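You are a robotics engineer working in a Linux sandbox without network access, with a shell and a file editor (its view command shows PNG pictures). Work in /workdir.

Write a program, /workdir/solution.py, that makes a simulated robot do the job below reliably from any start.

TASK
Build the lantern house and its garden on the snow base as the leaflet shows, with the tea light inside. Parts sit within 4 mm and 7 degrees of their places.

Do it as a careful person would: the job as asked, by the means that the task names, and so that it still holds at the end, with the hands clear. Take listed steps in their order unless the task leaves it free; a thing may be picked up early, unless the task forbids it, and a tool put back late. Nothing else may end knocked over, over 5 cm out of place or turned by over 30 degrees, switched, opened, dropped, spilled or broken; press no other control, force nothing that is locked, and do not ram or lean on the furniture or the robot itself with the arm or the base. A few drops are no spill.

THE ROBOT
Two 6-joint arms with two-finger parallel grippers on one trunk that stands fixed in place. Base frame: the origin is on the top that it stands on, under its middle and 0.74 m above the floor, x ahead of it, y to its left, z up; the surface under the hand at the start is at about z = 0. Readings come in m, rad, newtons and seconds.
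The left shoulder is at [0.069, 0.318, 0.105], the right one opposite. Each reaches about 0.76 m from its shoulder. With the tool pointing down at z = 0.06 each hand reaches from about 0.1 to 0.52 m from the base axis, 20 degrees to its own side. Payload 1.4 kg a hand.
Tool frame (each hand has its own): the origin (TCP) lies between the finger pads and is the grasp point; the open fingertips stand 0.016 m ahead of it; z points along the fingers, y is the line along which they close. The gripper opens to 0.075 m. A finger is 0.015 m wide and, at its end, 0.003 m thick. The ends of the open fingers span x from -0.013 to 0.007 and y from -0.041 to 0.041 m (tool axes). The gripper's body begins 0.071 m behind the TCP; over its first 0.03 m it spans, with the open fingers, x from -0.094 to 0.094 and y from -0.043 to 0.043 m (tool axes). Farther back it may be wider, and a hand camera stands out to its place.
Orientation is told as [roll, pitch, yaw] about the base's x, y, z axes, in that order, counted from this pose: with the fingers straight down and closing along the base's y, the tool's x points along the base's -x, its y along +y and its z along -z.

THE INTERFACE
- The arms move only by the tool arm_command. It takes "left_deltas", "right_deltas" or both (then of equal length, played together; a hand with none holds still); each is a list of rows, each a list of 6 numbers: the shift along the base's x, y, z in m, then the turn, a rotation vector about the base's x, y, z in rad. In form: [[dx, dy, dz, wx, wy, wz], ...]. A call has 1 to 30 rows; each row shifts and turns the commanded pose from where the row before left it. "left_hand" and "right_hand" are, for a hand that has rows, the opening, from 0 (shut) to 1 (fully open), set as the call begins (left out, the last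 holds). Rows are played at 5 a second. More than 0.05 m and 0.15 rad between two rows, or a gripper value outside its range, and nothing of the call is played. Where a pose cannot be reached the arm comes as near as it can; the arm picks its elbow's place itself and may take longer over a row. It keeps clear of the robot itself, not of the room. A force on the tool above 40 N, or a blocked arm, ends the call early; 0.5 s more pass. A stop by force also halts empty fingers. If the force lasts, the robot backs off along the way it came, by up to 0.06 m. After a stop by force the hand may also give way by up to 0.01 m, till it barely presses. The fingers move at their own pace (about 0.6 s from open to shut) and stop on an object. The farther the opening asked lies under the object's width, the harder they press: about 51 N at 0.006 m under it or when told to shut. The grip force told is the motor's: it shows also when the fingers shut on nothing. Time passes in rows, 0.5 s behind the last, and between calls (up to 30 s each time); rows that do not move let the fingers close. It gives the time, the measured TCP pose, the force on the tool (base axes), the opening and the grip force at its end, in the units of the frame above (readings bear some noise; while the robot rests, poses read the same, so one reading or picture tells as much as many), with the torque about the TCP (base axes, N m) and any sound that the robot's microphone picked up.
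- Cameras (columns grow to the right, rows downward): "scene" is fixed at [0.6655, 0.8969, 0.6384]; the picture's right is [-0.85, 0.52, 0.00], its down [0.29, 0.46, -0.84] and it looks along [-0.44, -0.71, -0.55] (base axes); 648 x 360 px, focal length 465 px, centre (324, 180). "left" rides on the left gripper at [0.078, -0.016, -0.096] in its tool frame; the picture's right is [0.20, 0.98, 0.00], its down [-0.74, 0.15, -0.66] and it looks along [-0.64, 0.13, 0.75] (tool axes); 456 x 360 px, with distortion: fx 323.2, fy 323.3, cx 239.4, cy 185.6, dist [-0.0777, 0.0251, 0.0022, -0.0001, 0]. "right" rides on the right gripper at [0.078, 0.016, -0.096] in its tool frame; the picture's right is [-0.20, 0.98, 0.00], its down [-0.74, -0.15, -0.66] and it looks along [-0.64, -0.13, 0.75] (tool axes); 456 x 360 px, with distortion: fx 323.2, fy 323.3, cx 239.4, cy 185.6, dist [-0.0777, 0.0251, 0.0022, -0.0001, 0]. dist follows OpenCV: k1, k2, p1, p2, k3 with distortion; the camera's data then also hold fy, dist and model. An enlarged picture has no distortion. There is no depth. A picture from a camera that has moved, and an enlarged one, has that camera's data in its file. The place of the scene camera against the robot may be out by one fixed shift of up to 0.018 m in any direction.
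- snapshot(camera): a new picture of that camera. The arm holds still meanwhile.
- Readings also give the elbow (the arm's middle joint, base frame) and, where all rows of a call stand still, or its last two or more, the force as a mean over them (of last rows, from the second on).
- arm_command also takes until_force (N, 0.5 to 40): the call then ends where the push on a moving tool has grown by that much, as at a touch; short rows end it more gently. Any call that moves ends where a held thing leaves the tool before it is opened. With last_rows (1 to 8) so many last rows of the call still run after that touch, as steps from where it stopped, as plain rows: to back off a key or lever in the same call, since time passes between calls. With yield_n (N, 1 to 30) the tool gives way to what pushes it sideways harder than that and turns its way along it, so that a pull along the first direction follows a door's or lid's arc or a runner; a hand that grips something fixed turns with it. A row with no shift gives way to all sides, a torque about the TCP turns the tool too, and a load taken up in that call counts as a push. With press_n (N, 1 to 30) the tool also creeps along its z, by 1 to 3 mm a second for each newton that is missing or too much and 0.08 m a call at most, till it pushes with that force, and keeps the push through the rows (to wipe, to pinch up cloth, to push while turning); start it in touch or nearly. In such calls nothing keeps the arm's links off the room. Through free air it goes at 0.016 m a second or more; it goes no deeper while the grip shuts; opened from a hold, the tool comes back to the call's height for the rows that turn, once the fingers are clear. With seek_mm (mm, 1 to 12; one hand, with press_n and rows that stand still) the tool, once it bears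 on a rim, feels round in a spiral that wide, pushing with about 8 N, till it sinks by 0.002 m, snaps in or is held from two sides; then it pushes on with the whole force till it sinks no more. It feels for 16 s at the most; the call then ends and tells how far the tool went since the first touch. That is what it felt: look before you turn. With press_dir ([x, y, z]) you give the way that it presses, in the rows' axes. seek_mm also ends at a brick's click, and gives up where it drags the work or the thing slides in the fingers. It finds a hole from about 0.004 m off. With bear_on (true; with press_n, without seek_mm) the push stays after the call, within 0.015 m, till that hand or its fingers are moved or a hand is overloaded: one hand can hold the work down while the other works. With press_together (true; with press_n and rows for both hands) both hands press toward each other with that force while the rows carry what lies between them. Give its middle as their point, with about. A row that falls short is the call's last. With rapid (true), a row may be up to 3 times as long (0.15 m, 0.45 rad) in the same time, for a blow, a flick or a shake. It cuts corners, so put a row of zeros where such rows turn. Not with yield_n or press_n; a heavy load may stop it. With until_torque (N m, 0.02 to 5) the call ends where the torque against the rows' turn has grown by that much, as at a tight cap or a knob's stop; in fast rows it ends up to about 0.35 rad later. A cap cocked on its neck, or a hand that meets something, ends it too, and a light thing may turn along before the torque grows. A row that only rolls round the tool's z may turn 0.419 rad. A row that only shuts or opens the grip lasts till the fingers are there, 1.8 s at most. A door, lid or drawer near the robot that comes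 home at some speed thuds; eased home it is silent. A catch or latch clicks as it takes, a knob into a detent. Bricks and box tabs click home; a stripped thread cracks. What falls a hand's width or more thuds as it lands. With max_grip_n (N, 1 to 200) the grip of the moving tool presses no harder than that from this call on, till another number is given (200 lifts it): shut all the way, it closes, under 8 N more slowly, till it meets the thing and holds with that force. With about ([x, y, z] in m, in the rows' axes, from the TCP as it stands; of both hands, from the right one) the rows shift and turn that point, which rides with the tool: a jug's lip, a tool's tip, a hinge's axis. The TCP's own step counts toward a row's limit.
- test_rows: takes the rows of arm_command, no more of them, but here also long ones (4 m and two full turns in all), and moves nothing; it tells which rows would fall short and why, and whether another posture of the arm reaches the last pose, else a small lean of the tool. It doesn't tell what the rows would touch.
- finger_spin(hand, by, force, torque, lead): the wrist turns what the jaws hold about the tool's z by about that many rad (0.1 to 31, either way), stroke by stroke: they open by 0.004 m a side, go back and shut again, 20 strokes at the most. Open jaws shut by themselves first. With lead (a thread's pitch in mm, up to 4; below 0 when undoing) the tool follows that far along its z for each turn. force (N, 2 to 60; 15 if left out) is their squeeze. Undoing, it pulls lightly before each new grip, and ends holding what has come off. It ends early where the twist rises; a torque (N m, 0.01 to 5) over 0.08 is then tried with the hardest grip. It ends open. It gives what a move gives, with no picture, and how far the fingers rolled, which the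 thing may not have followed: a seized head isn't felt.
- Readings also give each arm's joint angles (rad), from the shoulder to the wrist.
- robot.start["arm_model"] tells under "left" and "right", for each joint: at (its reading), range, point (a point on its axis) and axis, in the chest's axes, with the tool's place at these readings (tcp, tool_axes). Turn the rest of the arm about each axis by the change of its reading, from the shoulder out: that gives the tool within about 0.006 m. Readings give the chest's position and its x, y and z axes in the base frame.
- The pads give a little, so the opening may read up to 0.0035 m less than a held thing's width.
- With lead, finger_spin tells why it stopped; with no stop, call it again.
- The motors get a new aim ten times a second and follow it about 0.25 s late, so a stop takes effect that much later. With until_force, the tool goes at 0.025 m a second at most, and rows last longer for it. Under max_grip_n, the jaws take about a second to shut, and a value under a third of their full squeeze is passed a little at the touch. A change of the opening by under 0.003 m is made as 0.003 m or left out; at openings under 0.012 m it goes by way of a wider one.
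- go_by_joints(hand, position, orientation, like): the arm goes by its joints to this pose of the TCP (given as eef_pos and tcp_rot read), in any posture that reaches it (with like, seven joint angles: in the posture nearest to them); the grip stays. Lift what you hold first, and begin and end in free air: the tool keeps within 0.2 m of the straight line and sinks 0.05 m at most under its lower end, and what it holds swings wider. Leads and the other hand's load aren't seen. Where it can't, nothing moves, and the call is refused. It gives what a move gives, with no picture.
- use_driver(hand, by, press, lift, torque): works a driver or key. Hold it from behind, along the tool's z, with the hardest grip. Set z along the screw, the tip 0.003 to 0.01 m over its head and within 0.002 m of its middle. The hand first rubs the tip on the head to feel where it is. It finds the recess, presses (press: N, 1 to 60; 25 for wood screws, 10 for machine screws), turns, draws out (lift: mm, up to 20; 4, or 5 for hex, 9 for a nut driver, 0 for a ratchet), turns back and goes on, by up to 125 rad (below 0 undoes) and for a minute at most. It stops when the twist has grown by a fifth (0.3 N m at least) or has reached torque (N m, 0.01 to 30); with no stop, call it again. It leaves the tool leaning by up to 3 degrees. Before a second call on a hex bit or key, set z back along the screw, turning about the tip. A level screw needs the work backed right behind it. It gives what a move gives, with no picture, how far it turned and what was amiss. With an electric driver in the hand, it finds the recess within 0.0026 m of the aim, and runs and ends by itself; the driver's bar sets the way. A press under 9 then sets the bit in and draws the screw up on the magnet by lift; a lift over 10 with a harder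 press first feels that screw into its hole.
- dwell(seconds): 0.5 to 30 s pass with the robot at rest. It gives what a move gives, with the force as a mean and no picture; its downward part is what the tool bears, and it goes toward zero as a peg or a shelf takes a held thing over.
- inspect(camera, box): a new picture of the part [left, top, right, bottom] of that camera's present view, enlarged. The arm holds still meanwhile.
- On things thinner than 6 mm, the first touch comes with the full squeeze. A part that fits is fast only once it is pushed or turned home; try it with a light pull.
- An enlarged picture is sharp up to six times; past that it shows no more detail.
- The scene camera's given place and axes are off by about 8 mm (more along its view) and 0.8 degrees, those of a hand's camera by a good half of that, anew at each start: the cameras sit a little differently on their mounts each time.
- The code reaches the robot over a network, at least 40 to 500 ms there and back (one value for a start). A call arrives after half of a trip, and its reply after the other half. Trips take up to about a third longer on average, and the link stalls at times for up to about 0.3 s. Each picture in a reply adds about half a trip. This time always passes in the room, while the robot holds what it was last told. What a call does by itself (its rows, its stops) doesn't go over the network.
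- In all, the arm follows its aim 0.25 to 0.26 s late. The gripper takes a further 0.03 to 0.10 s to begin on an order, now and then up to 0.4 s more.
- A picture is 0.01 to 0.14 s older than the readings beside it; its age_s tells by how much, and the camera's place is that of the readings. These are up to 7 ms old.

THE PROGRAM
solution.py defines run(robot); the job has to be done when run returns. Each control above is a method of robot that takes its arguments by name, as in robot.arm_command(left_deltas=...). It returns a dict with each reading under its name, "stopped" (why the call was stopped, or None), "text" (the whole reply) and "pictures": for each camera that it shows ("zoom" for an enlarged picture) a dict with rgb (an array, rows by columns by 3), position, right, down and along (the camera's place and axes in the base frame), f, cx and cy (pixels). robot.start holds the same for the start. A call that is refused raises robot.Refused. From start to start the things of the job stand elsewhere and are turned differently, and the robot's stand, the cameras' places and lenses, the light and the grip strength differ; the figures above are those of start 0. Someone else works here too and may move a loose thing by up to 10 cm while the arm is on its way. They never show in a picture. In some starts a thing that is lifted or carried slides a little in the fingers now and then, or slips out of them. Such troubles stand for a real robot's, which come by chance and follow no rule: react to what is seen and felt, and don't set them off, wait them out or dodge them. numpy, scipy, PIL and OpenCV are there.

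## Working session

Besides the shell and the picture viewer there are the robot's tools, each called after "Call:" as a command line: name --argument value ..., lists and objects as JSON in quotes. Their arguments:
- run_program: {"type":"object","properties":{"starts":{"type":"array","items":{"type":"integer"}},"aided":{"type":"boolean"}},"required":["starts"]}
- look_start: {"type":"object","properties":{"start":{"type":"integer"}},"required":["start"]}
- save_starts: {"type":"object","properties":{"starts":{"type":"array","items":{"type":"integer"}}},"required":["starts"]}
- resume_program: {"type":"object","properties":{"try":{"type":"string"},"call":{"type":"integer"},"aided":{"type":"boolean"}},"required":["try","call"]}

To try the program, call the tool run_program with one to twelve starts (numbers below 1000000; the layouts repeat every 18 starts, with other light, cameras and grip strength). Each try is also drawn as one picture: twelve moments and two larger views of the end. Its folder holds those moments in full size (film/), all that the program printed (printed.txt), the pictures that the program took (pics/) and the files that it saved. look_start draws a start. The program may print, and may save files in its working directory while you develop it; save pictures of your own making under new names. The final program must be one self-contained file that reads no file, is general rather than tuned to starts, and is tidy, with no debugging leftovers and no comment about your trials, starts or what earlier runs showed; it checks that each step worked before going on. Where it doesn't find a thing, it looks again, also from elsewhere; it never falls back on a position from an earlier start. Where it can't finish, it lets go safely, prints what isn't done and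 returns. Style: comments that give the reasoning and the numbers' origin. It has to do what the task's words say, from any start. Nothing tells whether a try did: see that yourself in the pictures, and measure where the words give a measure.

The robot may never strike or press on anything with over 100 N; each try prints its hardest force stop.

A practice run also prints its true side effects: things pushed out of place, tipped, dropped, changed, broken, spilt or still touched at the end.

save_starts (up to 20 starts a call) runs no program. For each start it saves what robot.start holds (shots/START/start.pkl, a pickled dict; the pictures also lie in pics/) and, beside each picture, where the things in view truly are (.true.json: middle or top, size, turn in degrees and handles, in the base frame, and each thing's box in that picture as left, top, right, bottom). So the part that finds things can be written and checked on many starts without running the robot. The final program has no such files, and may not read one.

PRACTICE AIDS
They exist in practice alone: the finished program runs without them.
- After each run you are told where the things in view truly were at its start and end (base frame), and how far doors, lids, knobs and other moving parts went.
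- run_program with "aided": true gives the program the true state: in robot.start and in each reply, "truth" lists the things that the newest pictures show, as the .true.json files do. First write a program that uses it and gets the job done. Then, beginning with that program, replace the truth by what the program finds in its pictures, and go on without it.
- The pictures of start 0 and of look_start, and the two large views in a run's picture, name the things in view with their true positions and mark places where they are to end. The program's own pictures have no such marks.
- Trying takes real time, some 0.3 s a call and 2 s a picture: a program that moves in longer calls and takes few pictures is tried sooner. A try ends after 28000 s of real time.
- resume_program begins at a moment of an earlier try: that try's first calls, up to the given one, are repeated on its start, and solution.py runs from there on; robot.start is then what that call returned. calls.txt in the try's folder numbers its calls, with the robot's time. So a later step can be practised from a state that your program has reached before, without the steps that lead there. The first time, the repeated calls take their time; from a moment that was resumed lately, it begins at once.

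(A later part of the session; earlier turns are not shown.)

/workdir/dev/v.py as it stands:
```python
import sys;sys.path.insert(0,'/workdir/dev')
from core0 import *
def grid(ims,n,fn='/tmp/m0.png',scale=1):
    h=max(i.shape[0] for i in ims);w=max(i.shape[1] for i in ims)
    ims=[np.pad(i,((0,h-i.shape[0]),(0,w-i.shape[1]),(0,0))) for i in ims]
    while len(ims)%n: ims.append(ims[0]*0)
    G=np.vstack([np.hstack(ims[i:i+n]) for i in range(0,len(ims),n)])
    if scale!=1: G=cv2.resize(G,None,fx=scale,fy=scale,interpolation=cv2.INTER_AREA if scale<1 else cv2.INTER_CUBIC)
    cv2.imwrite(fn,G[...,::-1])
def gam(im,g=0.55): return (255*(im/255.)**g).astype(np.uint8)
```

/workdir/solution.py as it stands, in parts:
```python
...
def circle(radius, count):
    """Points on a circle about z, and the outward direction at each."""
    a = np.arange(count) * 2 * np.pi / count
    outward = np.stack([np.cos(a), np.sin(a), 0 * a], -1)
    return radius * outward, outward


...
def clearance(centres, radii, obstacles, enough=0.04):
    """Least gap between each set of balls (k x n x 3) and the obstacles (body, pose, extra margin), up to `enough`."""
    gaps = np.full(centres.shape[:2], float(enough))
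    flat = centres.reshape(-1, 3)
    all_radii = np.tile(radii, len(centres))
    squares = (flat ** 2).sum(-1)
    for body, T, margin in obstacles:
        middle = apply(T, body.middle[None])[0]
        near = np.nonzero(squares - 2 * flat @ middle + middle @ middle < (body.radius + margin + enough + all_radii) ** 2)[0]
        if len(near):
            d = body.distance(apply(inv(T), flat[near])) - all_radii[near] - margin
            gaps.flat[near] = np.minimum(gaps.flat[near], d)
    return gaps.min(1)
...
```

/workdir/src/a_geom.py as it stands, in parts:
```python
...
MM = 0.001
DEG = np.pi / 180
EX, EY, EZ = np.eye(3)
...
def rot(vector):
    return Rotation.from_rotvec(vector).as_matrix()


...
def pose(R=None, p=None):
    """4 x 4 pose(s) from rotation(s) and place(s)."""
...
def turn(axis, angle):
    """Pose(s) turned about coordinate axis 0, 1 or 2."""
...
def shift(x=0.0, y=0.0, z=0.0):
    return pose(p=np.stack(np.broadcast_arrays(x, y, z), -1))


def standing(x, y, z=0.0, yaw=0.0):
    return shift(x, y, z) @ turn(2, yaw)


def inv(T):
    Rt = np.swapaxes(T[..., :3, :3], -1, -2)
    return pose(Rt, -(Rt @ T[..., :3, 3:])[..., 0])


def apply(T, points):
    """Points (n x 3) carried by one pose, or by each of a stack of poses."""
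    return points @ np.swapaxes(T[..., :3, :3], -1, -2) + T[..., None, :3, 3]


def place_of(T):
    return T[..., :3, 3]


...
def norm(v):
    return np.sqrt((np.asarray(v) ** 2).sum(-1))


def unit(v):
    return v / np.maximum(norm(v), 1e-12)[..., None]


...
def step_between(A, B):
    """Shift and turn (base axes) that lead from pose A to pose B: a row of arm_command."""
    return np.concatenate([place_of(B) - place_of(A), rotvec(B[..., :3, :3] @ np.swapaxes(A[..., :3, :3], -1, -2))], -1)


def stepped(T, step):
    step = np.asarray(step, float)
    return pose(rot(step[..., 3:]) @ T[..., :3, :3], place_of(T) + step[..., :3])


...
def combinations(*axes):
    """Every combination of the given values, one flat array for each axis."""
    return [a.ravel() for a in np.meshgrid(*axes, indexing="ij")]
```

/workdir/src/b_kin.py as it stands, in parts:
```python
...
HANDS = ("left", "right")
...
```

View /tmp/m0.png

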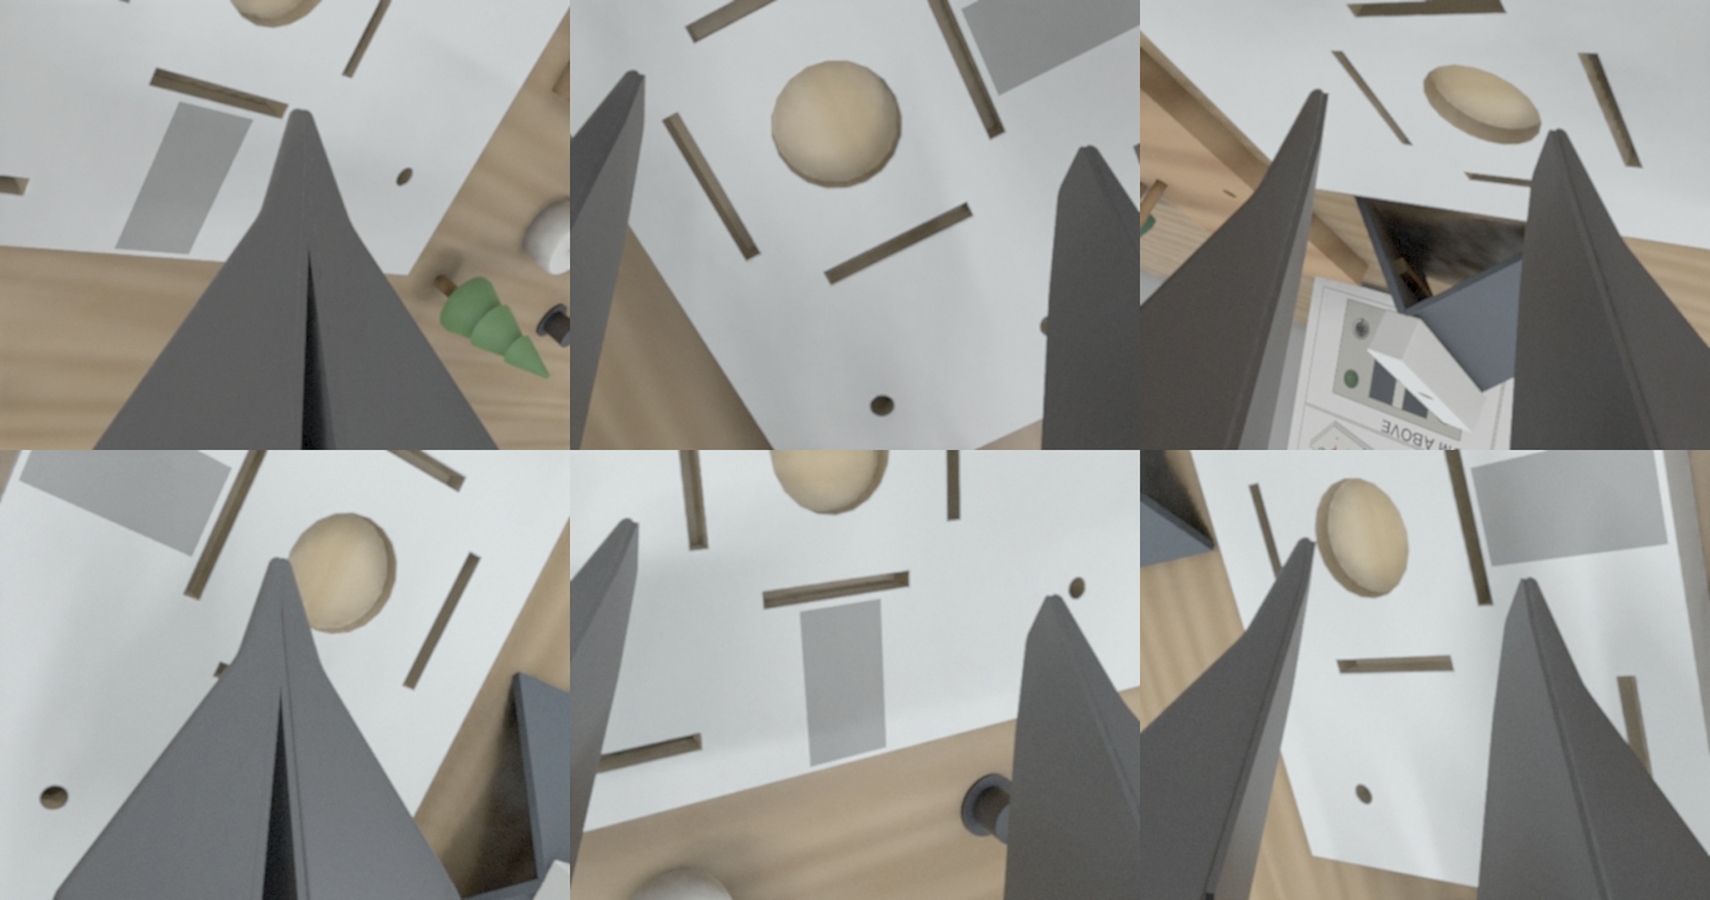

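```bash
cd /workdir && cat > src/c_solid.py <<'EOF'


# ---------------------------------------------------------------- solids
# A solid gives distances (for clearance and for what hides what), points on its skin (for colours and for carried
# things) and edges (for fitting it into a picture). An edge is a row of five vectors and a colour: its place, its
# direction, the normals of its two faces, and the way out of the solid.

def along(corners, spacing, closed=True):
    """Points spread along a polygon, and the direction of its side at each."""
    points, directions = [], []
    for a, b in zip(corners, np.roll(corners, -1, 0) if closed else corners[1:]):
        n = max(1, int(round(norm(b - a) / spacing)))
        points.append(a + ((np.arange(n) + 0.5) / n)[:, None] * (b - a))
        directions.append(np.tile(unit(b - a), (n, 1)))
    return np.vstack(points), np.vstack(directions)


def edge_rows(point, direction, face_a, face_b, out=None):
    out = face_a + face_b if out is None else out
    return np.stack(np.broadcast_arrays(point, direction, face_a, face_b, out), -2).reshape(-1, 5, 3)


def carried(T, rows):
    """Rows of one place and some directions, seen from the frame that T leads to."""
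    rows = rows @ T[:3, :3].T
    rows[:, 0] += place_of(T)
    return rows


def swept(vectors, angles):
    """Vectors turned about z by each of the angles."""
    return apply(turn(2, angles), vectors)


class Solid:
    """An outline (mm, in x and z, anticlockwise) extruded along y or, with no thickness, turned about z."""
    CELL, BORDER = 0.4 * MM, 0.02
    FACETS = 48

    def __init__(self, outline, thickness=None, paint=None, at=None):
        flat = np.array(outline, float) * MM
        self.corners = np.insert(flat, 1, 0, 1)
        self.half = None if thickness is None else thickness * MM / 2
        self.paint, self.at = paint, np.eye(4) if at is None else at
        self.size = np.ptp(flat, axis=0).max()
        if not self.half:
            flat = np.vstack([flat, flat[::-1] * [-1, 1]])
        self.low, self.high = flat.min(0) - self.BORDER, flat.max(0) + self.BORDER
        self.cell = max(self.CELL, self.size / 400)
        mask = np.zeros(np.ceil((self.high - self.low) / self.cell).astype(int)[::-1] + 1, np.uint8)
        cv2.fillPoly(mask, [np.round((flat - self.low) / self.cell * 16).astype(np.int32)], 1, shift=4)
        outside, inside = (cv2.distanceTransform(m, cv2.DIST_L2, cv2.DIST_MASK_PRECISE) for m in (1 - mask, mask))
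        self.table = np.where(mask, 1 - inside, outside) * self.cell

    def distance(self, points):
        """Signed distance from the solid."""
        points = (points - place_of(self.at)) @ self.at[:3, :3]
        u = points[..., 0] if self.half else np.hypot(points[..., 0], points[..., 1])
        v = points[..., 2]
        uc, vc = np.clip(u, self.low[0], self.high[0]), np.clip(v, self.low[1], self.high[1])
        d = self.table[((vc - self.low[1]) / self.cell + 0.5).astype(int), ((uc - self.low[0]) / self.cell + 0.5).astype(int)]
        d = d + 0.85 * np.hypot(u - uc, v - vc)
        if not self.half:
            return d
        e = np.abs(points[..., 1]) - self.half
        return np.minimum(np.maximum(d, e), 0) + np.hypot(np.maximum(d, 0), np.maximum(e, 0))

    def skin(self, spacing):
        """Rows of a point on the surface and the normal there, about evenly spread."""
        rim, direction = along(self.corners, spacing, closed=bool(self.half))
        rows = np.stack([rim, np.cross(EY, direction)], 1)
        if self.half:
            x, z = combinations(*(np.arange(a + spacing / 2, b, spacing) for a, b in zip(rim.min(0)[::2], rim.max(0)[::2])))
            grid = np.stack([x, 0 * x, z], -1)
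            grid = grid[self.distance(apply(self.at, grid)) < 0]
            layers = along(np.outer([-1, 1], self.half * EY), spacing, closed=False)[0]
            rows = [rows + [y, 0 * y] for y in layers]
            rows += [np.stack([grid + s * self.half * EY, 0 * grid + s * EY], 1) for s in (-1, 1)]
        else:
            rows = [swept(row, np.linspace(0, 2 * np.pi, int(2 * np.pi * row[0, 0] / spacing) + 1, endpoint=False) + k)
                    for k, row in enumerate(rows)]
        return carried(self.at, np.vstack(rows))

    def edges(self):
        spacing = max(2 * MM, self.size / 45)
        point, direction = along(self.corners, spacing, closed=bool(self.half))
        normal = np.cross(EY, direction)
        ahead = unit(np.roll(self.corners, -1, 0) - self.corners)
        behind = np.roll(ahead, 1, 0)
        convex = np.cross(ahead, behind)[:, 1] > 1e-6
        if not self.half:
            convex &= self.corners[:, 0] > 0
        corner, before, after = self.corners[convex], np.cross(EY, behind[convex]), np.cross(EY, ahead[convex])
        if self.half:
            rows = [edge_rows(point + s * self.half * EY, direction, s * EY, normal) for s in (-1, 1)]
            rows += [edge_rows(corner + y, EY, before, after)
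                     for y in along(np.outer([-1, 1], self.half * EY), spacing, closed=False)[0]]
        else:
            a, half_facet = np.arange(self.FACETS) * 2 * np.pi / self.FACETS, np.pi / self.FACETS
            rows = [edge_rows(swept(point, a), swept(direction, a), swept(normal, a - half_facet), swept(normal, a + half_facet)),
                    edge_rows(swept(corner, a), swept(EY[None], a), swept(before, a), swept(after, a))]
        return carried(self.at, np.vstack(rows))


class Mark:
    """A line (mm) drawn on a flat face; seen from the side of `facing`, the paint lies to its left."""

    def __init__(self, corners, facing, paint, closed=True):
        point, direction = along(np.array(corners, float) * MM, 2.5 * MM, closed)
        self.rows, self.paint = edge_rows(point, direction, facing, np.zeros(3), np.cross(direction, facing)), paint

    def edges(self):
        return self.rows


class Body:
    """The shape of a thing: solids, and marks on them, in one frame."""

    def __init__(self, *pieces):
        self.pieces = pieces
        self.solids = [p for p in pieces if isinstance(p, Solid)]
        skins = [s.skin(max(4 * MM, s.size / 18)) for s in self.solids]
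        self.skin = np.vstack(skins)
        self.skin_paint = np.concatenate([[s.paint] * len(rows) for s, rows in zip(self.solids, skins)])
        edges = [p.edges() for p in pieces]
        self.edges = np.vstack(edges)
        self.edge_paint = np.concatenate([[p.paint] * len(rows) for p, rows in zip(pieces, edges)])
        self.middle = (self.edges[:, 0].min(0) + self.edges[:, 0].max(0)) / 2
        self.radius = norm(self.edges[:, 0] - self.middle).max()

    def distance(self, points):
        return np.min([s.distance(points) for s in self.solids], 0)


def rectangle(x0, x1, z0, z1):
    return [(x0, z0), (x1, z0), (x1, z1), (x0, z1)]


def arc(radius, x, z, first, last, count):
    return [(x + radius * np.cos(a), z + radius * np.sin(a)) for a in np.linspace(first, last, count) * DEG]


def mirrored(right_half):
    return right_half + [(-x, z) for x, z in right_half[::-1] if x > 0]


def block(length, width, height, paint=None):
    return Solid(rectangle(-length / 2, length / 2, 0, height), width, paint)


def turned(profile, paint=None, at=None):
    return Solid([(0, profile[0][1])] + profile + [(0, profile[-1][1])], None, paint, at)


def rod(radius, z0, z1, paint=None, at=None):
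    return turned([(radius, z0), (radius, z1)], paint, at)


def clearance(centres, radii, obstacles, enough=0.04):
    """Least gap between each set of balls (k x n x 3) and the obstacles (body, pose, extra margin), up to `enough`."""
    gaps = np.full(centres.shape[:2], float(enough))
    flat = centres.reshape(-1, 3)
    all_radii = np.tile(radii, len(centres))
    squares = (flat ** 2).sum(-1)
    for body, T, margin in obstacles:
        middle = apply(T, body.middle[None])[0]
        near = np.nonzero(squares - 2 * flat @ middle + middle @ middle < (body.radius + margin + enough + all_radii) ** 2)[0]
        if len(near):
            d = body.distance(apply(inv(T), flat[near])) - all_radii[near] - margin
            gaps.flat[near] = np.minimum(gaps.flat[near], d)
    return gaps.min(1)


def hidden(eye, points, obstacles):
    """Which of the points one of the obstacles hides from the eye."""
    length = norm(eye - points)
    ray = (eye - points) / length[:, None]
    result = np.zeros(len(points), bool)
    for body, T, _ in obstacles:
        to_middle = apply(T, body.middle[None])[0] - points
        nearest = (to_middle * ray).sum(1)
        half_chord = np.sqrt(np.maximum(body.radius ** 2 - (to_middle ** 2).sum(1) + nearest ** 2, 0))
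        first, last = np.maximum(nearest - half_chord, 0), np.minimum(nearest + half_chord, length)
        k = np.nonzero((last > first) & ~result)[0]
        steps = first[k, None] + (last - first)[k, None] * np.linspace(0, 1, 40) ** 1.4
        samples = points[k, None] + steps[..., None] * ray[k, None]
        result[k] = (body.distance(apply(inv(T), samples)) <= 0).any(1)
    return result
EOF
cat > src/e_vision.py <<'EOF'


# ---------------------------------------------------------------- pictures

class Picture:
    """A picture with its lens. `pose` is the best guess of the camera's place; `blind` marks the gripper's pixels."""

    def __init__(self, data, pose):
        self.rgb = np.asarray(data["rgb"], np.float32)
        self.focal = np.array([data["f"], data.get("fy") or data["f"]])
        self.centre = np.array([data["cx"], data["cy"]])
        self.lens = np.zeros(5) if data.get("dist") is None else np.array(data["dist"])
        self.size = np.array(self.rgb.shape[1::-1])
        self.pose = pose
        self.blind = np.zeros(self.rgb.shape[:2], np.float32)

    def bend(self, xy):
        k1, k2, p1, p2, _ = self.lens
        x, y = xy[..., 0], xy[..., 1]
        r2 = x * x + y * y
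        grow = 1 + k1 * r2 + k2 * r2 * r2
        return np.stack([x * grow + 2 * p1 * x * y + p2 * (r2 + 2 * x * x), y * grow + p1 * (r2 + 2 * y * y) + 2 * p2 * x * y], -1)

    def pixels(self, points):
        seen = (points - place_of(self.pose)) @ self.pose[:3, :3]
        return self.bend(np.clip(seen[..., :2] / np.maximum(seen[..., 2:], MM), -3, 3)) * self.focal + self.centre

    def on_level(self, pixels, height):
        """Where the rays through these pixels reach the given height."""
        xy = bent = (np.asarray(pixels) - self.centre) / self.focal
        for _ in range(3):
            xy = xy + bent - self.bend(xy)
        ray = np.insert(xy, 2, 1, -1) @ self.pose[:3, :3].T
        return place_of(self.pose) + ray * (height - self.pose[2, 3]) / np.minimum(ray[..., 2:], -0.05)

    def shows(self, pixels):
        return (sample(self.blind, pixels, outside=1) < 0.01)


def sample(image, pixels, outside=None):
    """The image's values at pixels (... x 2) that need not be whole."""
    grid = np.asarray(pixels, np.float32).reshape(-1, 2)
    count = len(grid)
    grid = np.resize(grid, (count // 512 + 1, 512, 2))
    values = cv2.remap(image, grid, None, cv2.INTER_LINEAR, borderValue=outside or 0,
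                       borderMode=cv2.BORDER_REPLICATE if outside is None else cv2.BORDER_CONSTANT)
    return values.reshape((-1,) + image.shape[2:])[:count].reshape(np.shape(pixels)[:-1] + image.shape[2:])


def outline(picture, body, T, obstacles=()):
    """The edges of a body that a picture should show: their rows (body frame), paints and whether they are creases."""
    eye = place_of(inv(T) @ picture.pose)
    point, _, face_a, face_b, _ = body.edges.transpose(1, 0, 2)
    front_a, front_b = (((eye - point) * face).sum(1) > 0 for face in (face_a, face_b))
    crease = front_a & front_b & ((face_a * face_b).sum(1) < 0.5)
    k = np.nonzero((front_a != front_b) | crease)[0]
    k = k[picture.shows(picture.pixels(apply(T, point[k])))]
    lifted = apply(T, point[k] + 0.7 * MM * unit(face_a[k] + face_b[k]))
    k = k[~hidden(place_of(picture.pose), lifted, [(body, T, 0), *obstacles]) & (lifted[:, 2] > -0.02)]
    return body.edges[k], body.edge_paint[k], crease[k]


def projected(picture, rows, T):
    """Pixels of edge rows and, in the picture, the unit normal of each that leads out of the body."""
    point, direction, _, _, out = carried(T, rows).transpose(1, 0, 2)
    across = np.cross(direction, point - place_of(picture.pose))
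    across *= np.where((across * out).sum(1) < 0, -1, 1)[:, None]
    return picture.pixels(point), unit((across @ picture.pose[:3, :3])[:, :2])


def find_edges(picture, pixels, normals, paints, creases, reach):
    """How far (pixels) along each normal the likeliest edge lies, and how plain it is (0 to 1)."""
    steps = np.arange(-2 * reach - 6, 2 * reach + 7) / 2
    line_pixels = pixels[:, None] + steps[:, None] * normals[:, None]
    sideways = normals[:, None, ::-1] * [1, -1]
    colours = sum(sample(picture.rgb, line_pixels + s * sideways) for s in (-1, 0, 1)) / 3
    smooth = colours[:, :-2] + 2 * colours[:, 1:-1] + colours[:, 2:]
    slope = norm(smooth[:, 2:] - smooth[:, :-2])[:, 3:-3] / 4
    inner, outer = colours[:, :-12], colours[:, 12:]
    likeness = paint_likeness(inner / picture.white, paints)
    likeness = np.where(creases[:, None], likeness * paint_likeness(outer / picture.white, paints), likeness)
    middle, before, after = slope[:, 1:-1], slope[:, :-2], slope[:, 2:]
    contrast = middle / (norm(inner + outer) / 2 + 30)
    plain = contrast ** 2 / (contrast ** 2 + FAINT_EDGE ** 2) * (0.1 + 0.9 * likeness) * ((middle >= before) & (middle > after))
    plain *= picture.shows(line_pixels[:, :-12]) & picture.shows(line_pixels[:, 12:])
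    best = (plain * contrast ** 0.3 * np.exp(-(steps[6:-6] / reach) ** 2)).argmax(1)
    at = np.arange(len(best)), best
    peak = (after - before)[at] / np.maximum(2 * middle - before - after, 1e-6)[at] / 4
    return steps[6:-6][best] + np.clip(peak, -0.25, 0.25), plain[at]


class Fit:
    """A pose fitted to edges: `pose`, the share of edges that were met (`support`) and the pose's `information`."""

    def __init__(self, body, T, pictures, frame, doubt, reaches=(6, 4, 3, 2, 2), obstacles=(), start=None):
        """T is the pose expected, to within `doubt`: three shifts and three turns about the axes of `frame`."""
        prior = np.diag(np.asarray(doubt, float) ** -2)
        expected = inv(frame) @ T
        self.pose, self.frame = T if start is None else start, frame
        for reach in reaches:
            found = []
            for picture in pictures:
                rows, paints, creases = outline(picture, body, self.pose, obstacles)
                pixels, normals = projected(picture, rows, self.pose)
                offset, plain = find_edges(picture, pixels, normals, paints, creases, reach)
                found.append((picture, rows[:, 0], normals, pixels + offset[:, None] * normals, plain, creases))
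            for scale in reach * np.array([0.6, 0.35, 0.25, 0.25]):
                A, miss = (np.concatenate(x) for x in zip(*(self.linearise(*f[:4]) for f in found)))
                plain = np.concatenate([f[4] for f in found])
                weight = plain / (1 + (miss / scale) ** 2) ** 2 / EDGE_NOISE ** 2
                moved = inv(frame) @ self.pose @ inv(expected)
                self.information = (A.T * weight) @ A
                step = np.linalg.solve(self.information + prior, (A.T * weight) @ miss - prior @ step_between(np.eye(4), moved))
                self.pose = frame @ stepped(np.eye(4), step) @ inv(frame) @ self.pose
        met = (plain > 0.3) & (np.abs(miss) < 1)
        sharp = ~np.concatenate([f[5] for f in found])
        self.count, self.support = met.sum(), met[sharp].sum() / max(sharp.sum(), 1)
        self.found, self.miss, self.plain = found, miss, plain

    def linearise(self, picture, points, normals, targets):
        """How each edge's miss (pixels) changes with a small step of the pose, and the miss itself."""
        points = apply(self.pose, points)
        seen = apply(inv(picture.pose), points)
        pull = np.c_[normals, -(normals * seen[:, :2]).sum(1) / seen[:, 2]] * picture.focal[0] / seen[:, 2:]
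        pull = pull @ (inv(picture.pose) @ self.frame)[:3, :3]
        return (np.c_[pull, np.cross(apply(inv(self.frame), points), pull)],
                ((targets - picture.pixels(points)) * normals).sum(1))
EOF
cat > dev/vlib.py <<'EOF'
import sys,pickle,time
for f in ('a_geom','b_kin','c_solid','e_vision'): exec(open(f'/workdir/src/{f}.py').read())
sys.path.insert(0,'/workdir/dev')
from v import grid,gam
np.set_printoptions(precision=4,suppress=True,linewidth=170)
def cam_T(p): return pose(np.stack([p['right'],p['down'],p['along']],1),p['position'])
def overlay(pic,body,T,obs=(),s=2,g=0.7,fit=None,im=None):
    if im is None: im=cv2.resize(gam(pic.rgb,g),None,fx=s,fy=s,interpolation=cv2.INTER_CUBIC)
    rows,pa,cr=outline(pic,body,T,obs);px,n=projected(pic,rows,T)
    for p,c in zip(px,cr): cv2.circle(im,tuple(np.round(((p+.5)*s-.5)*16).astype(int)),16,(0,255,255) if c else (255,0,255),-1,cv2.LINE_AA,4)
    return im
EOF
cd dev && cat > m1.py <<'EOF'
from vlib import *
import vlib
a=pickle.load(open('../runs/007_start8/out.pkl','rb'));b=pickle.load(open('../runs/007_start14/out.pkl','rb'))
def rv(o,h,w,res,face=None,z0=-0.01):
    z=Picture(o['z'],cam_T(o['z']));x=o['x'];P=np.array(x['centre']);P[2]=0
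    r=np.array([np.cos(x['yaw']*DEG+face),np.sin(x['yaw']*DEG+face),0])
    u,v=np.meshgrid(np.arange(-w,w,res),np.arange(h,z0,-res))
    return gam(sample(z.rgb,z.pixels(P+u[...,None]*r+v[...,None]*EZ)),0.7).copy()
ims=[rv(b[0],.14,.07,.0003,0),rv(b[4],.14,.07,.0003,0),rv(b[8],.14,.07,.0003,0),rv(b[16],.07,.05,.0002,0)]
grid(ims,4)
EOF
python m1.py
```

```text
(no output)
```

View /tmp/m0.png

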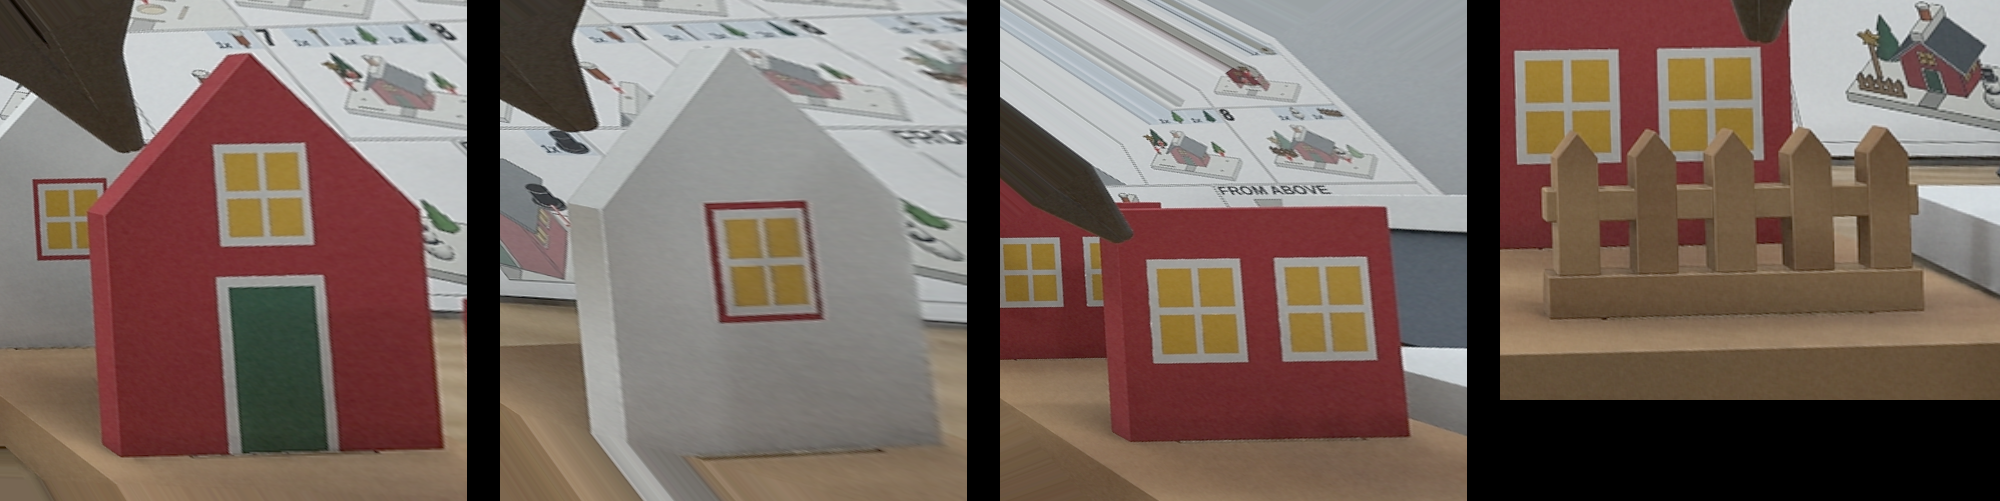

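```bash
cd /workdir/dev && cat > c1.py <<'EOF'
from vlib import *
for s in (0,1,3,5):
    out,log,tr=pickle.load(open(f'../runs/008_start{s}/out.pkl','rb'))
    for h in HANDS:
        rows=[]
        for o in out:
            if o['h']!=h: continue
            im=cv2.blur(o['p']['rgb'],(3,3)).reshape(-1,3).astype(float)+1
            a,b=np.log(im[:,0]/im[:,1]),np.log(im[:,2]/im[:,1])
            t=(a-b>0.35)&(a-b<0.95)&(a>0.03)&(a<0.36)&(im[:,1]>40)
            w=(im.min(1)>np.percentile(im.min(1),96))&(np.abs(a-b)<0.3)
            if t.mean()<0.05 or w.sum()<100: continue
            T=np.median(im[t],0);W=np.median(im[w],0)
            rows.append([T[1],W[1],T[1]/W[1],np.log(T[0]/T[1]),np.log(T[2]/T[1]),np.log(W[0]/W[1]),np.log(W[2]/W[1])])
        R=np.array(rows);R=R[R[:,2]<0.8]
        print(s,h,len(R),'mean',R.mean(0).round(3),'sd',R.std(0).round(3))
EOF
python c1.py
```

```text
0 left 14 mean [109.679 218.286   0.507   0.217  -0.303   0.011  -0.021] sd [13.239 23.138  0.073  0.01   0.029  0.009  0.006]
0 right 8 mean [ 86.5   178.25    0.486   0.203  -0.298  -0.003  -0.029] sd [8.382 8.333 0.045 0.016 0.023 0.006 0.006]
1 left 14 mean [ 90.786 169.071   0.543   0.188  -0.309  -0.034   0.011] sd [12.237 15.149  0.101  0.015  0.012  0.014  0.011]
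1 right 14 mean [ 96.5   188.5     0.522   0.21   -0.315  -0.007  -0.019] sd [ 6.801 24.462  0.089  0.009  0.022  0.02   0.012]
3 left 14 mean [ 89.571 178.643   0.512   0.169  -0.266  -0.043   0.044] sd [14.87  25.025  0.11   0.012  0.01   0.027  0.023]
3 right 14 mean [ 94.214 180.857   0.537   0.174  -0.285  -0.029   0.01 ] sd [ 8.833 31.913  0.107  0.006  0.018  0.024  0.015]
5 left 14 mean [ 97.5   190.286   0.518   0.164  -0.294  -0.04    0.006] sd [ 9.03  22.698  0.062  0.008  0.017  0.011  0.009]
5 right 9 mean [ 95.222 197.889   0.482   0.161  -0.263  -0.043   0.027] sd [9.343 9.171 0.048 0.008 0.019 0.007 0.004]
```

```bash
cd /workdir/dev && cat >> vlib.py <<'EOF'
FAINT_EDGE=0.03;EDGE_NOISE=1.0
PAINT={'white':((190,190,190),.5,.1),'red':((135,30,40),.45,.25),'dark green':((35,70,50),.45,.18),'light green':((65,105,45),.45,.18),'orange':((135,65,35),.45,.2),
'gold':((150,110,25),.5,.3),'amber':((175,130,50),.45,.25),'blue':((30,60,130),.45,.3),'slate':((55,62,75),.6,.15),'black':((40,40,42),.9,.2),'wood':((95,68,42),.5,.15),'rack':((150,112,80),.5,.12),'finger':((55,55,56),.7,.12)}
def feat(c):
    l=np.log(c+0.06);return np.stack([l.mean(-1),l[...,0]-l[...,1],l[...,2]-l[...,1]],-1)
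def paint_likeness(c,paints):
    m=np.array([feat(np.array(PAINT[p][0])/190) for p in paints]).reshape(-1,3);s=np.array([(PAINT[p][1],PAINT[p][2],PAINT[p][2]) for p in paints]).reshape(-1,3)
    return np.exp(-0.5*(((feat(c)-m[:,None])/s[:,None])**2).sum(-1)/2)
def mkpic(d):
    p=Picture(d,cam_T(d));im=p.rgb[::3,::3].reshape(-1,3)+1
    a,b=np.log(im[:,0]/im[:,1]),np.log(im[:,2]/im[:,1]);t=(a-b>0.35)&(a-b<0.8)&(a>0.03)&(a<0.3)&(im[:,1]>40)
    p.white=np.median(im[t],0)/[0.63,0.51,0.38] if t.mean()>0.03 else np.percentile(im,97,0)
    return p
EOF
cat > shapes0.py <<'EOF'
from vlib import *
def peg(r,top,ch=1.2,z0=0): return turned([(r-ch,z0),(r,z0+ch),(r,top)],'wood')
def tea(r=19,h=20,c=1,f0=3,f1=4.6,z1=26.5,top=38):
    return Body(turned([(r-c,0),(r,c),(r,h-c),(r-c,h)],'white'),turned([(f0,h),(f1,z1),(0.5,top)],'amber'))
def chim(pr=4,pl=10.5,r=8.5,z=37.5,R=10.5,c=1,top=42.5):
    return Body(peg(pr,pl),rod(r,pl,z,'orange'),turned([(R-c,z),(R,z+c),(R,top-c),(R-c,top)],'white'))
def tree(z0=15,r0=22,z0b=20,r1a=12.5,z1=48,r1=17.5,r2a=7.5,z2=78,r2=11.3,tip=1,top=110,pr=4,paint='dark green'):
    return Body(peg(pr,z0),turned([(r0,z0),(r0,z0b),(r1a,z1),(r1,z1),(r2a,z2),(r2,z2),(tip,top)],paint))
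def snow(R=18,zc=28,r=13,zh=54.5,sr=11.5,s0=42,s1=46,pr=3,top=76,p0=4):
    return Body(peg(p0,zc-R+1),turned(arc(R,0,zc,-80,80,17),'white'),turned(arc(r,0,zh,-80,80,17),'white'),rod(sr,s0,s1,'blue'),turned([(pr,zh+r-1),(pr,top-1),(pr-1,top)],'wood'))
def hat(R=13.5,t=3,r=9,top=18): return Body(turned([(R,0),(R,t),(r,t),(r,top)],'black'))
TAB=9.5
def panes(x0,x1,z0,z1,paint,closed=True):
    c=rectangle(x0,x1,z0+TAB,z1+TAB)[::-1]
    return [Mark([(x,-2.5,z) for x,z in c],-EY,paint,closed),Mark([(-x,2.5,z) for x,z in c],EY,paint,closed)]
def plate(half,paint): return Solid(mirrored([(25,0),(25,TAB)]+[(x,z+TAB) for x,z in half]),5,paint)
def rgable(w=45,e=65,top=110,dw=15,dh=48,ww=13,w0=56,w1=84): return Body(plate([(w,0),(w,e),(0,top)],'red'),*panes(-dw,dw,0,dh,'red'),*panes(-ww,ww,w0,w1,'red'))
def wgable(w=45,e=65,top=110,ww=16,w0=34,w1=68): return Body(plate([(w,0),(w,e),(0,top)],'white'),*panes(-ww,ww,w0,w1,'white'))
def side(w=39,h=62.5,a=5,b=31,w0=20,w1=48): return Body(plate([(w,0),(w,h)],'red'),*panes(a,b,w0,w1,'red'),*panes(-b,-a,w0,w1,'red'))
def fence(w=36,h=8,pw=4,pitch=15,sh=30,top=35,r0=19,r1=25,rw=36,rt=3):
    pk=[]
    for x in(2*pitch,pitch): pk+=[(x+pw,h),(x+pw,sh),(x,top),(x-pw,sh),(x-pw,h)]
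    return Body(plate([(w,0),(w,h)]+pk+[(pw,h),(pw,sh),(0,top)],'wood'),Solid(rectangle(-rw,rw,r0+TAB,r1+TAB),rt,'wood'))
def star(R=18,r=8,zc=95,t=9,pr=4):
    o=[((r,R)[k%2==0]*np.cos(a),zc+(r,R)[k%2==0]*np.sin(a)) for k,a in enumerate(np.arange(90,450,36)*DEG)]
    return Body(peg(pr,zc-r+2),Solid(o,t,'gold'))
def roof(w=60,t=5.6,L=110,rw=9,r0=59,top=79,hr=4.5,ez=3,ex=3):
    sl=Solid(mirrored([(0,w-ex),(w-ex,0),(w,ez),(0,w+ez)])[:-1],L,'slate')
    return Body(sl,Solid(rectangle(-rw,rw,r0,top),L,'white'),Mark([(x,y,top) for x,y in arc(hr,0,0,360,15,24)],EZ,'white'))
def base(hole=4.5,sl=51,sw=6,well=19.6,L=260,W=170):
    def cut(cx,cy,w,h): return Mark([(x,y,20) for x,y in rectangle(cx-w/2,cx+w/2,cy-h/2,cy+h/2)[::-1]],EZ,'white')
    def bore(cx,cy,r): return Mark([(x,y,20) for x,y in arc(r,cx,cy,360,15,24)],EZ,'white')
    return Body(block(L,W,20,'white'),*[cut(*c,sl,sw) for c in[(-5,57),(-5,-27),(-78,-66)]],*[cut(*c,sw,sl) for c in[(-47.5,15),(37.5,15)]],cut(-5,-57.5,28,51),
      *[bore(x,y,hole) for x,y in[(95,50),(-98,45),(-98,-18),(92,-40)]],bore(-5,15,well))
def coarse(pic,body,T,R=60,step=2):
    rows,pa,cr=outline(pic,body,T);px,n=projected(pic,rows,T)
    k=np.nonzero(~cr)[0][::max(1,len(px)//150)];px,n,pa=px[k],n[k],pa[k]
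    sh=np.stack(combinations(np.arange(-R,R+1,step),np.arange(-R,R+1,step)),-1)
    im=cv2.GaussianBlur(pic.rgb,(0,0),1.5)
    i,o=(sample(im,px[:,None]+s*4*n[:,None]+sh) for s in(-1,1))
    c=norm(i-o)/(norm(i+o)/2+30);sc=(c/(c+0.15)*paint_likeness(i/pic.white,pa)).mean(0);j=sc.argmax()
    C=pic.pose;d=unit(np.r_[(px.mean(0)+sh[j]-pic.centre)/pic.focal,1]);e=unit(np.r_[(px.mean(0)-pic.centre)/pic.focal,1])
    pic.pose=C@pose(rot(np.cross(d,e)));return sc[j]
EOF
cat > m2.py <<'EOF'
from shapes0 import *
a=pickle.load(open('../runs/007_start8/out.pkl','rb'));b=pickle.load(open('../runs/007_start14/out.pkl','rb'))
SM=dict(z0=12,r0=16.5,z0b=16,r1a=9.5,z1=34,r1=13,r2a=5.6,z2=54,r2=8.3,tip=1,top=75,paint='light green')
SETS={'tea':(tea,{},a[0:4]),'chim':(chim,{},a[4:8]),'tall':(tree,{},a[8:12]),'small':(tree,SM,a[12:15]),'snow':(snow,{},a[15:19]),'hat':(hat,{},a[19:22]),
'rgable':(rgable,{},b[0:4]),'wgable':(wgable,{},b[4:8]),'side':(side,{},b[8:16]),'fence':(fence,{},b[16:20]),'roof':(roof,{},b[20:24]),'star':(star,{},b[24:28])}
def init(name):
    f,kw,obs=SETS[name];body=f(**kw);V=[]
    for o in obs:
        x=o['x'];T=standing(x['centre'][0],x['centre'][1],x['foot_top_z'][0],x['yaw']*DEG);p=mkpic(o['z'])
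        ob=[(Body(block(150,150,16)),standing(*x['centre'][:2]),0)] if x['foot_top_z'][0]>0.003 else []
        coarse(p,body,T,R=110,step=4);coarse(p,body,T,R=6,step=1)
        F=Fit(body,T,[p],T@shift(z=body.middle[2]),[.01]*3+[.04]*3,(14,10,8,6,4,4),ob);V.append([p,F.pose,ob,F])
    return body,V
if __name__=='__main__':
    ims=[]
    for name in sys.argv[1:]:
        t=time.time();body,V=init(name);print(name,[round(v[3].support,2) for v in V],round(time.time()-t,1))
        ims+=[overlay(p,body,T,ob,s=1) for p,T,ob,F in V[:4]]+[V[0][0].rgb.astype(np.uint8)*0]*(4-len(V[:4]))
    grid(ims,4,scale=0.8)
EOF
python m2.py tea chim tall small snow hat
```

```text
tea [np.float64(0.69), np.float64(0.71), np.float64(0.71), np.float64(0.64)] 0.6
chim [np.float64(0.63), np.float64(0.89), np.float64(0.73), np.float64(0.93)] 0.5
tall [np.float64(0.41), np.float64(0.66), np.float64(0.87), np.float64(0.39)] 0.7
small [np.float64(0.73), np.float64(0.62), np.float64(0.57)] 0.4
snow [np.float64(0.73), np.float64(0.74), np.float64(0.76), np.float64(0.9)] 0.7
hat [np.float64(0.58), np.float64(0.67), np.float64(0.65)] 0.3
```

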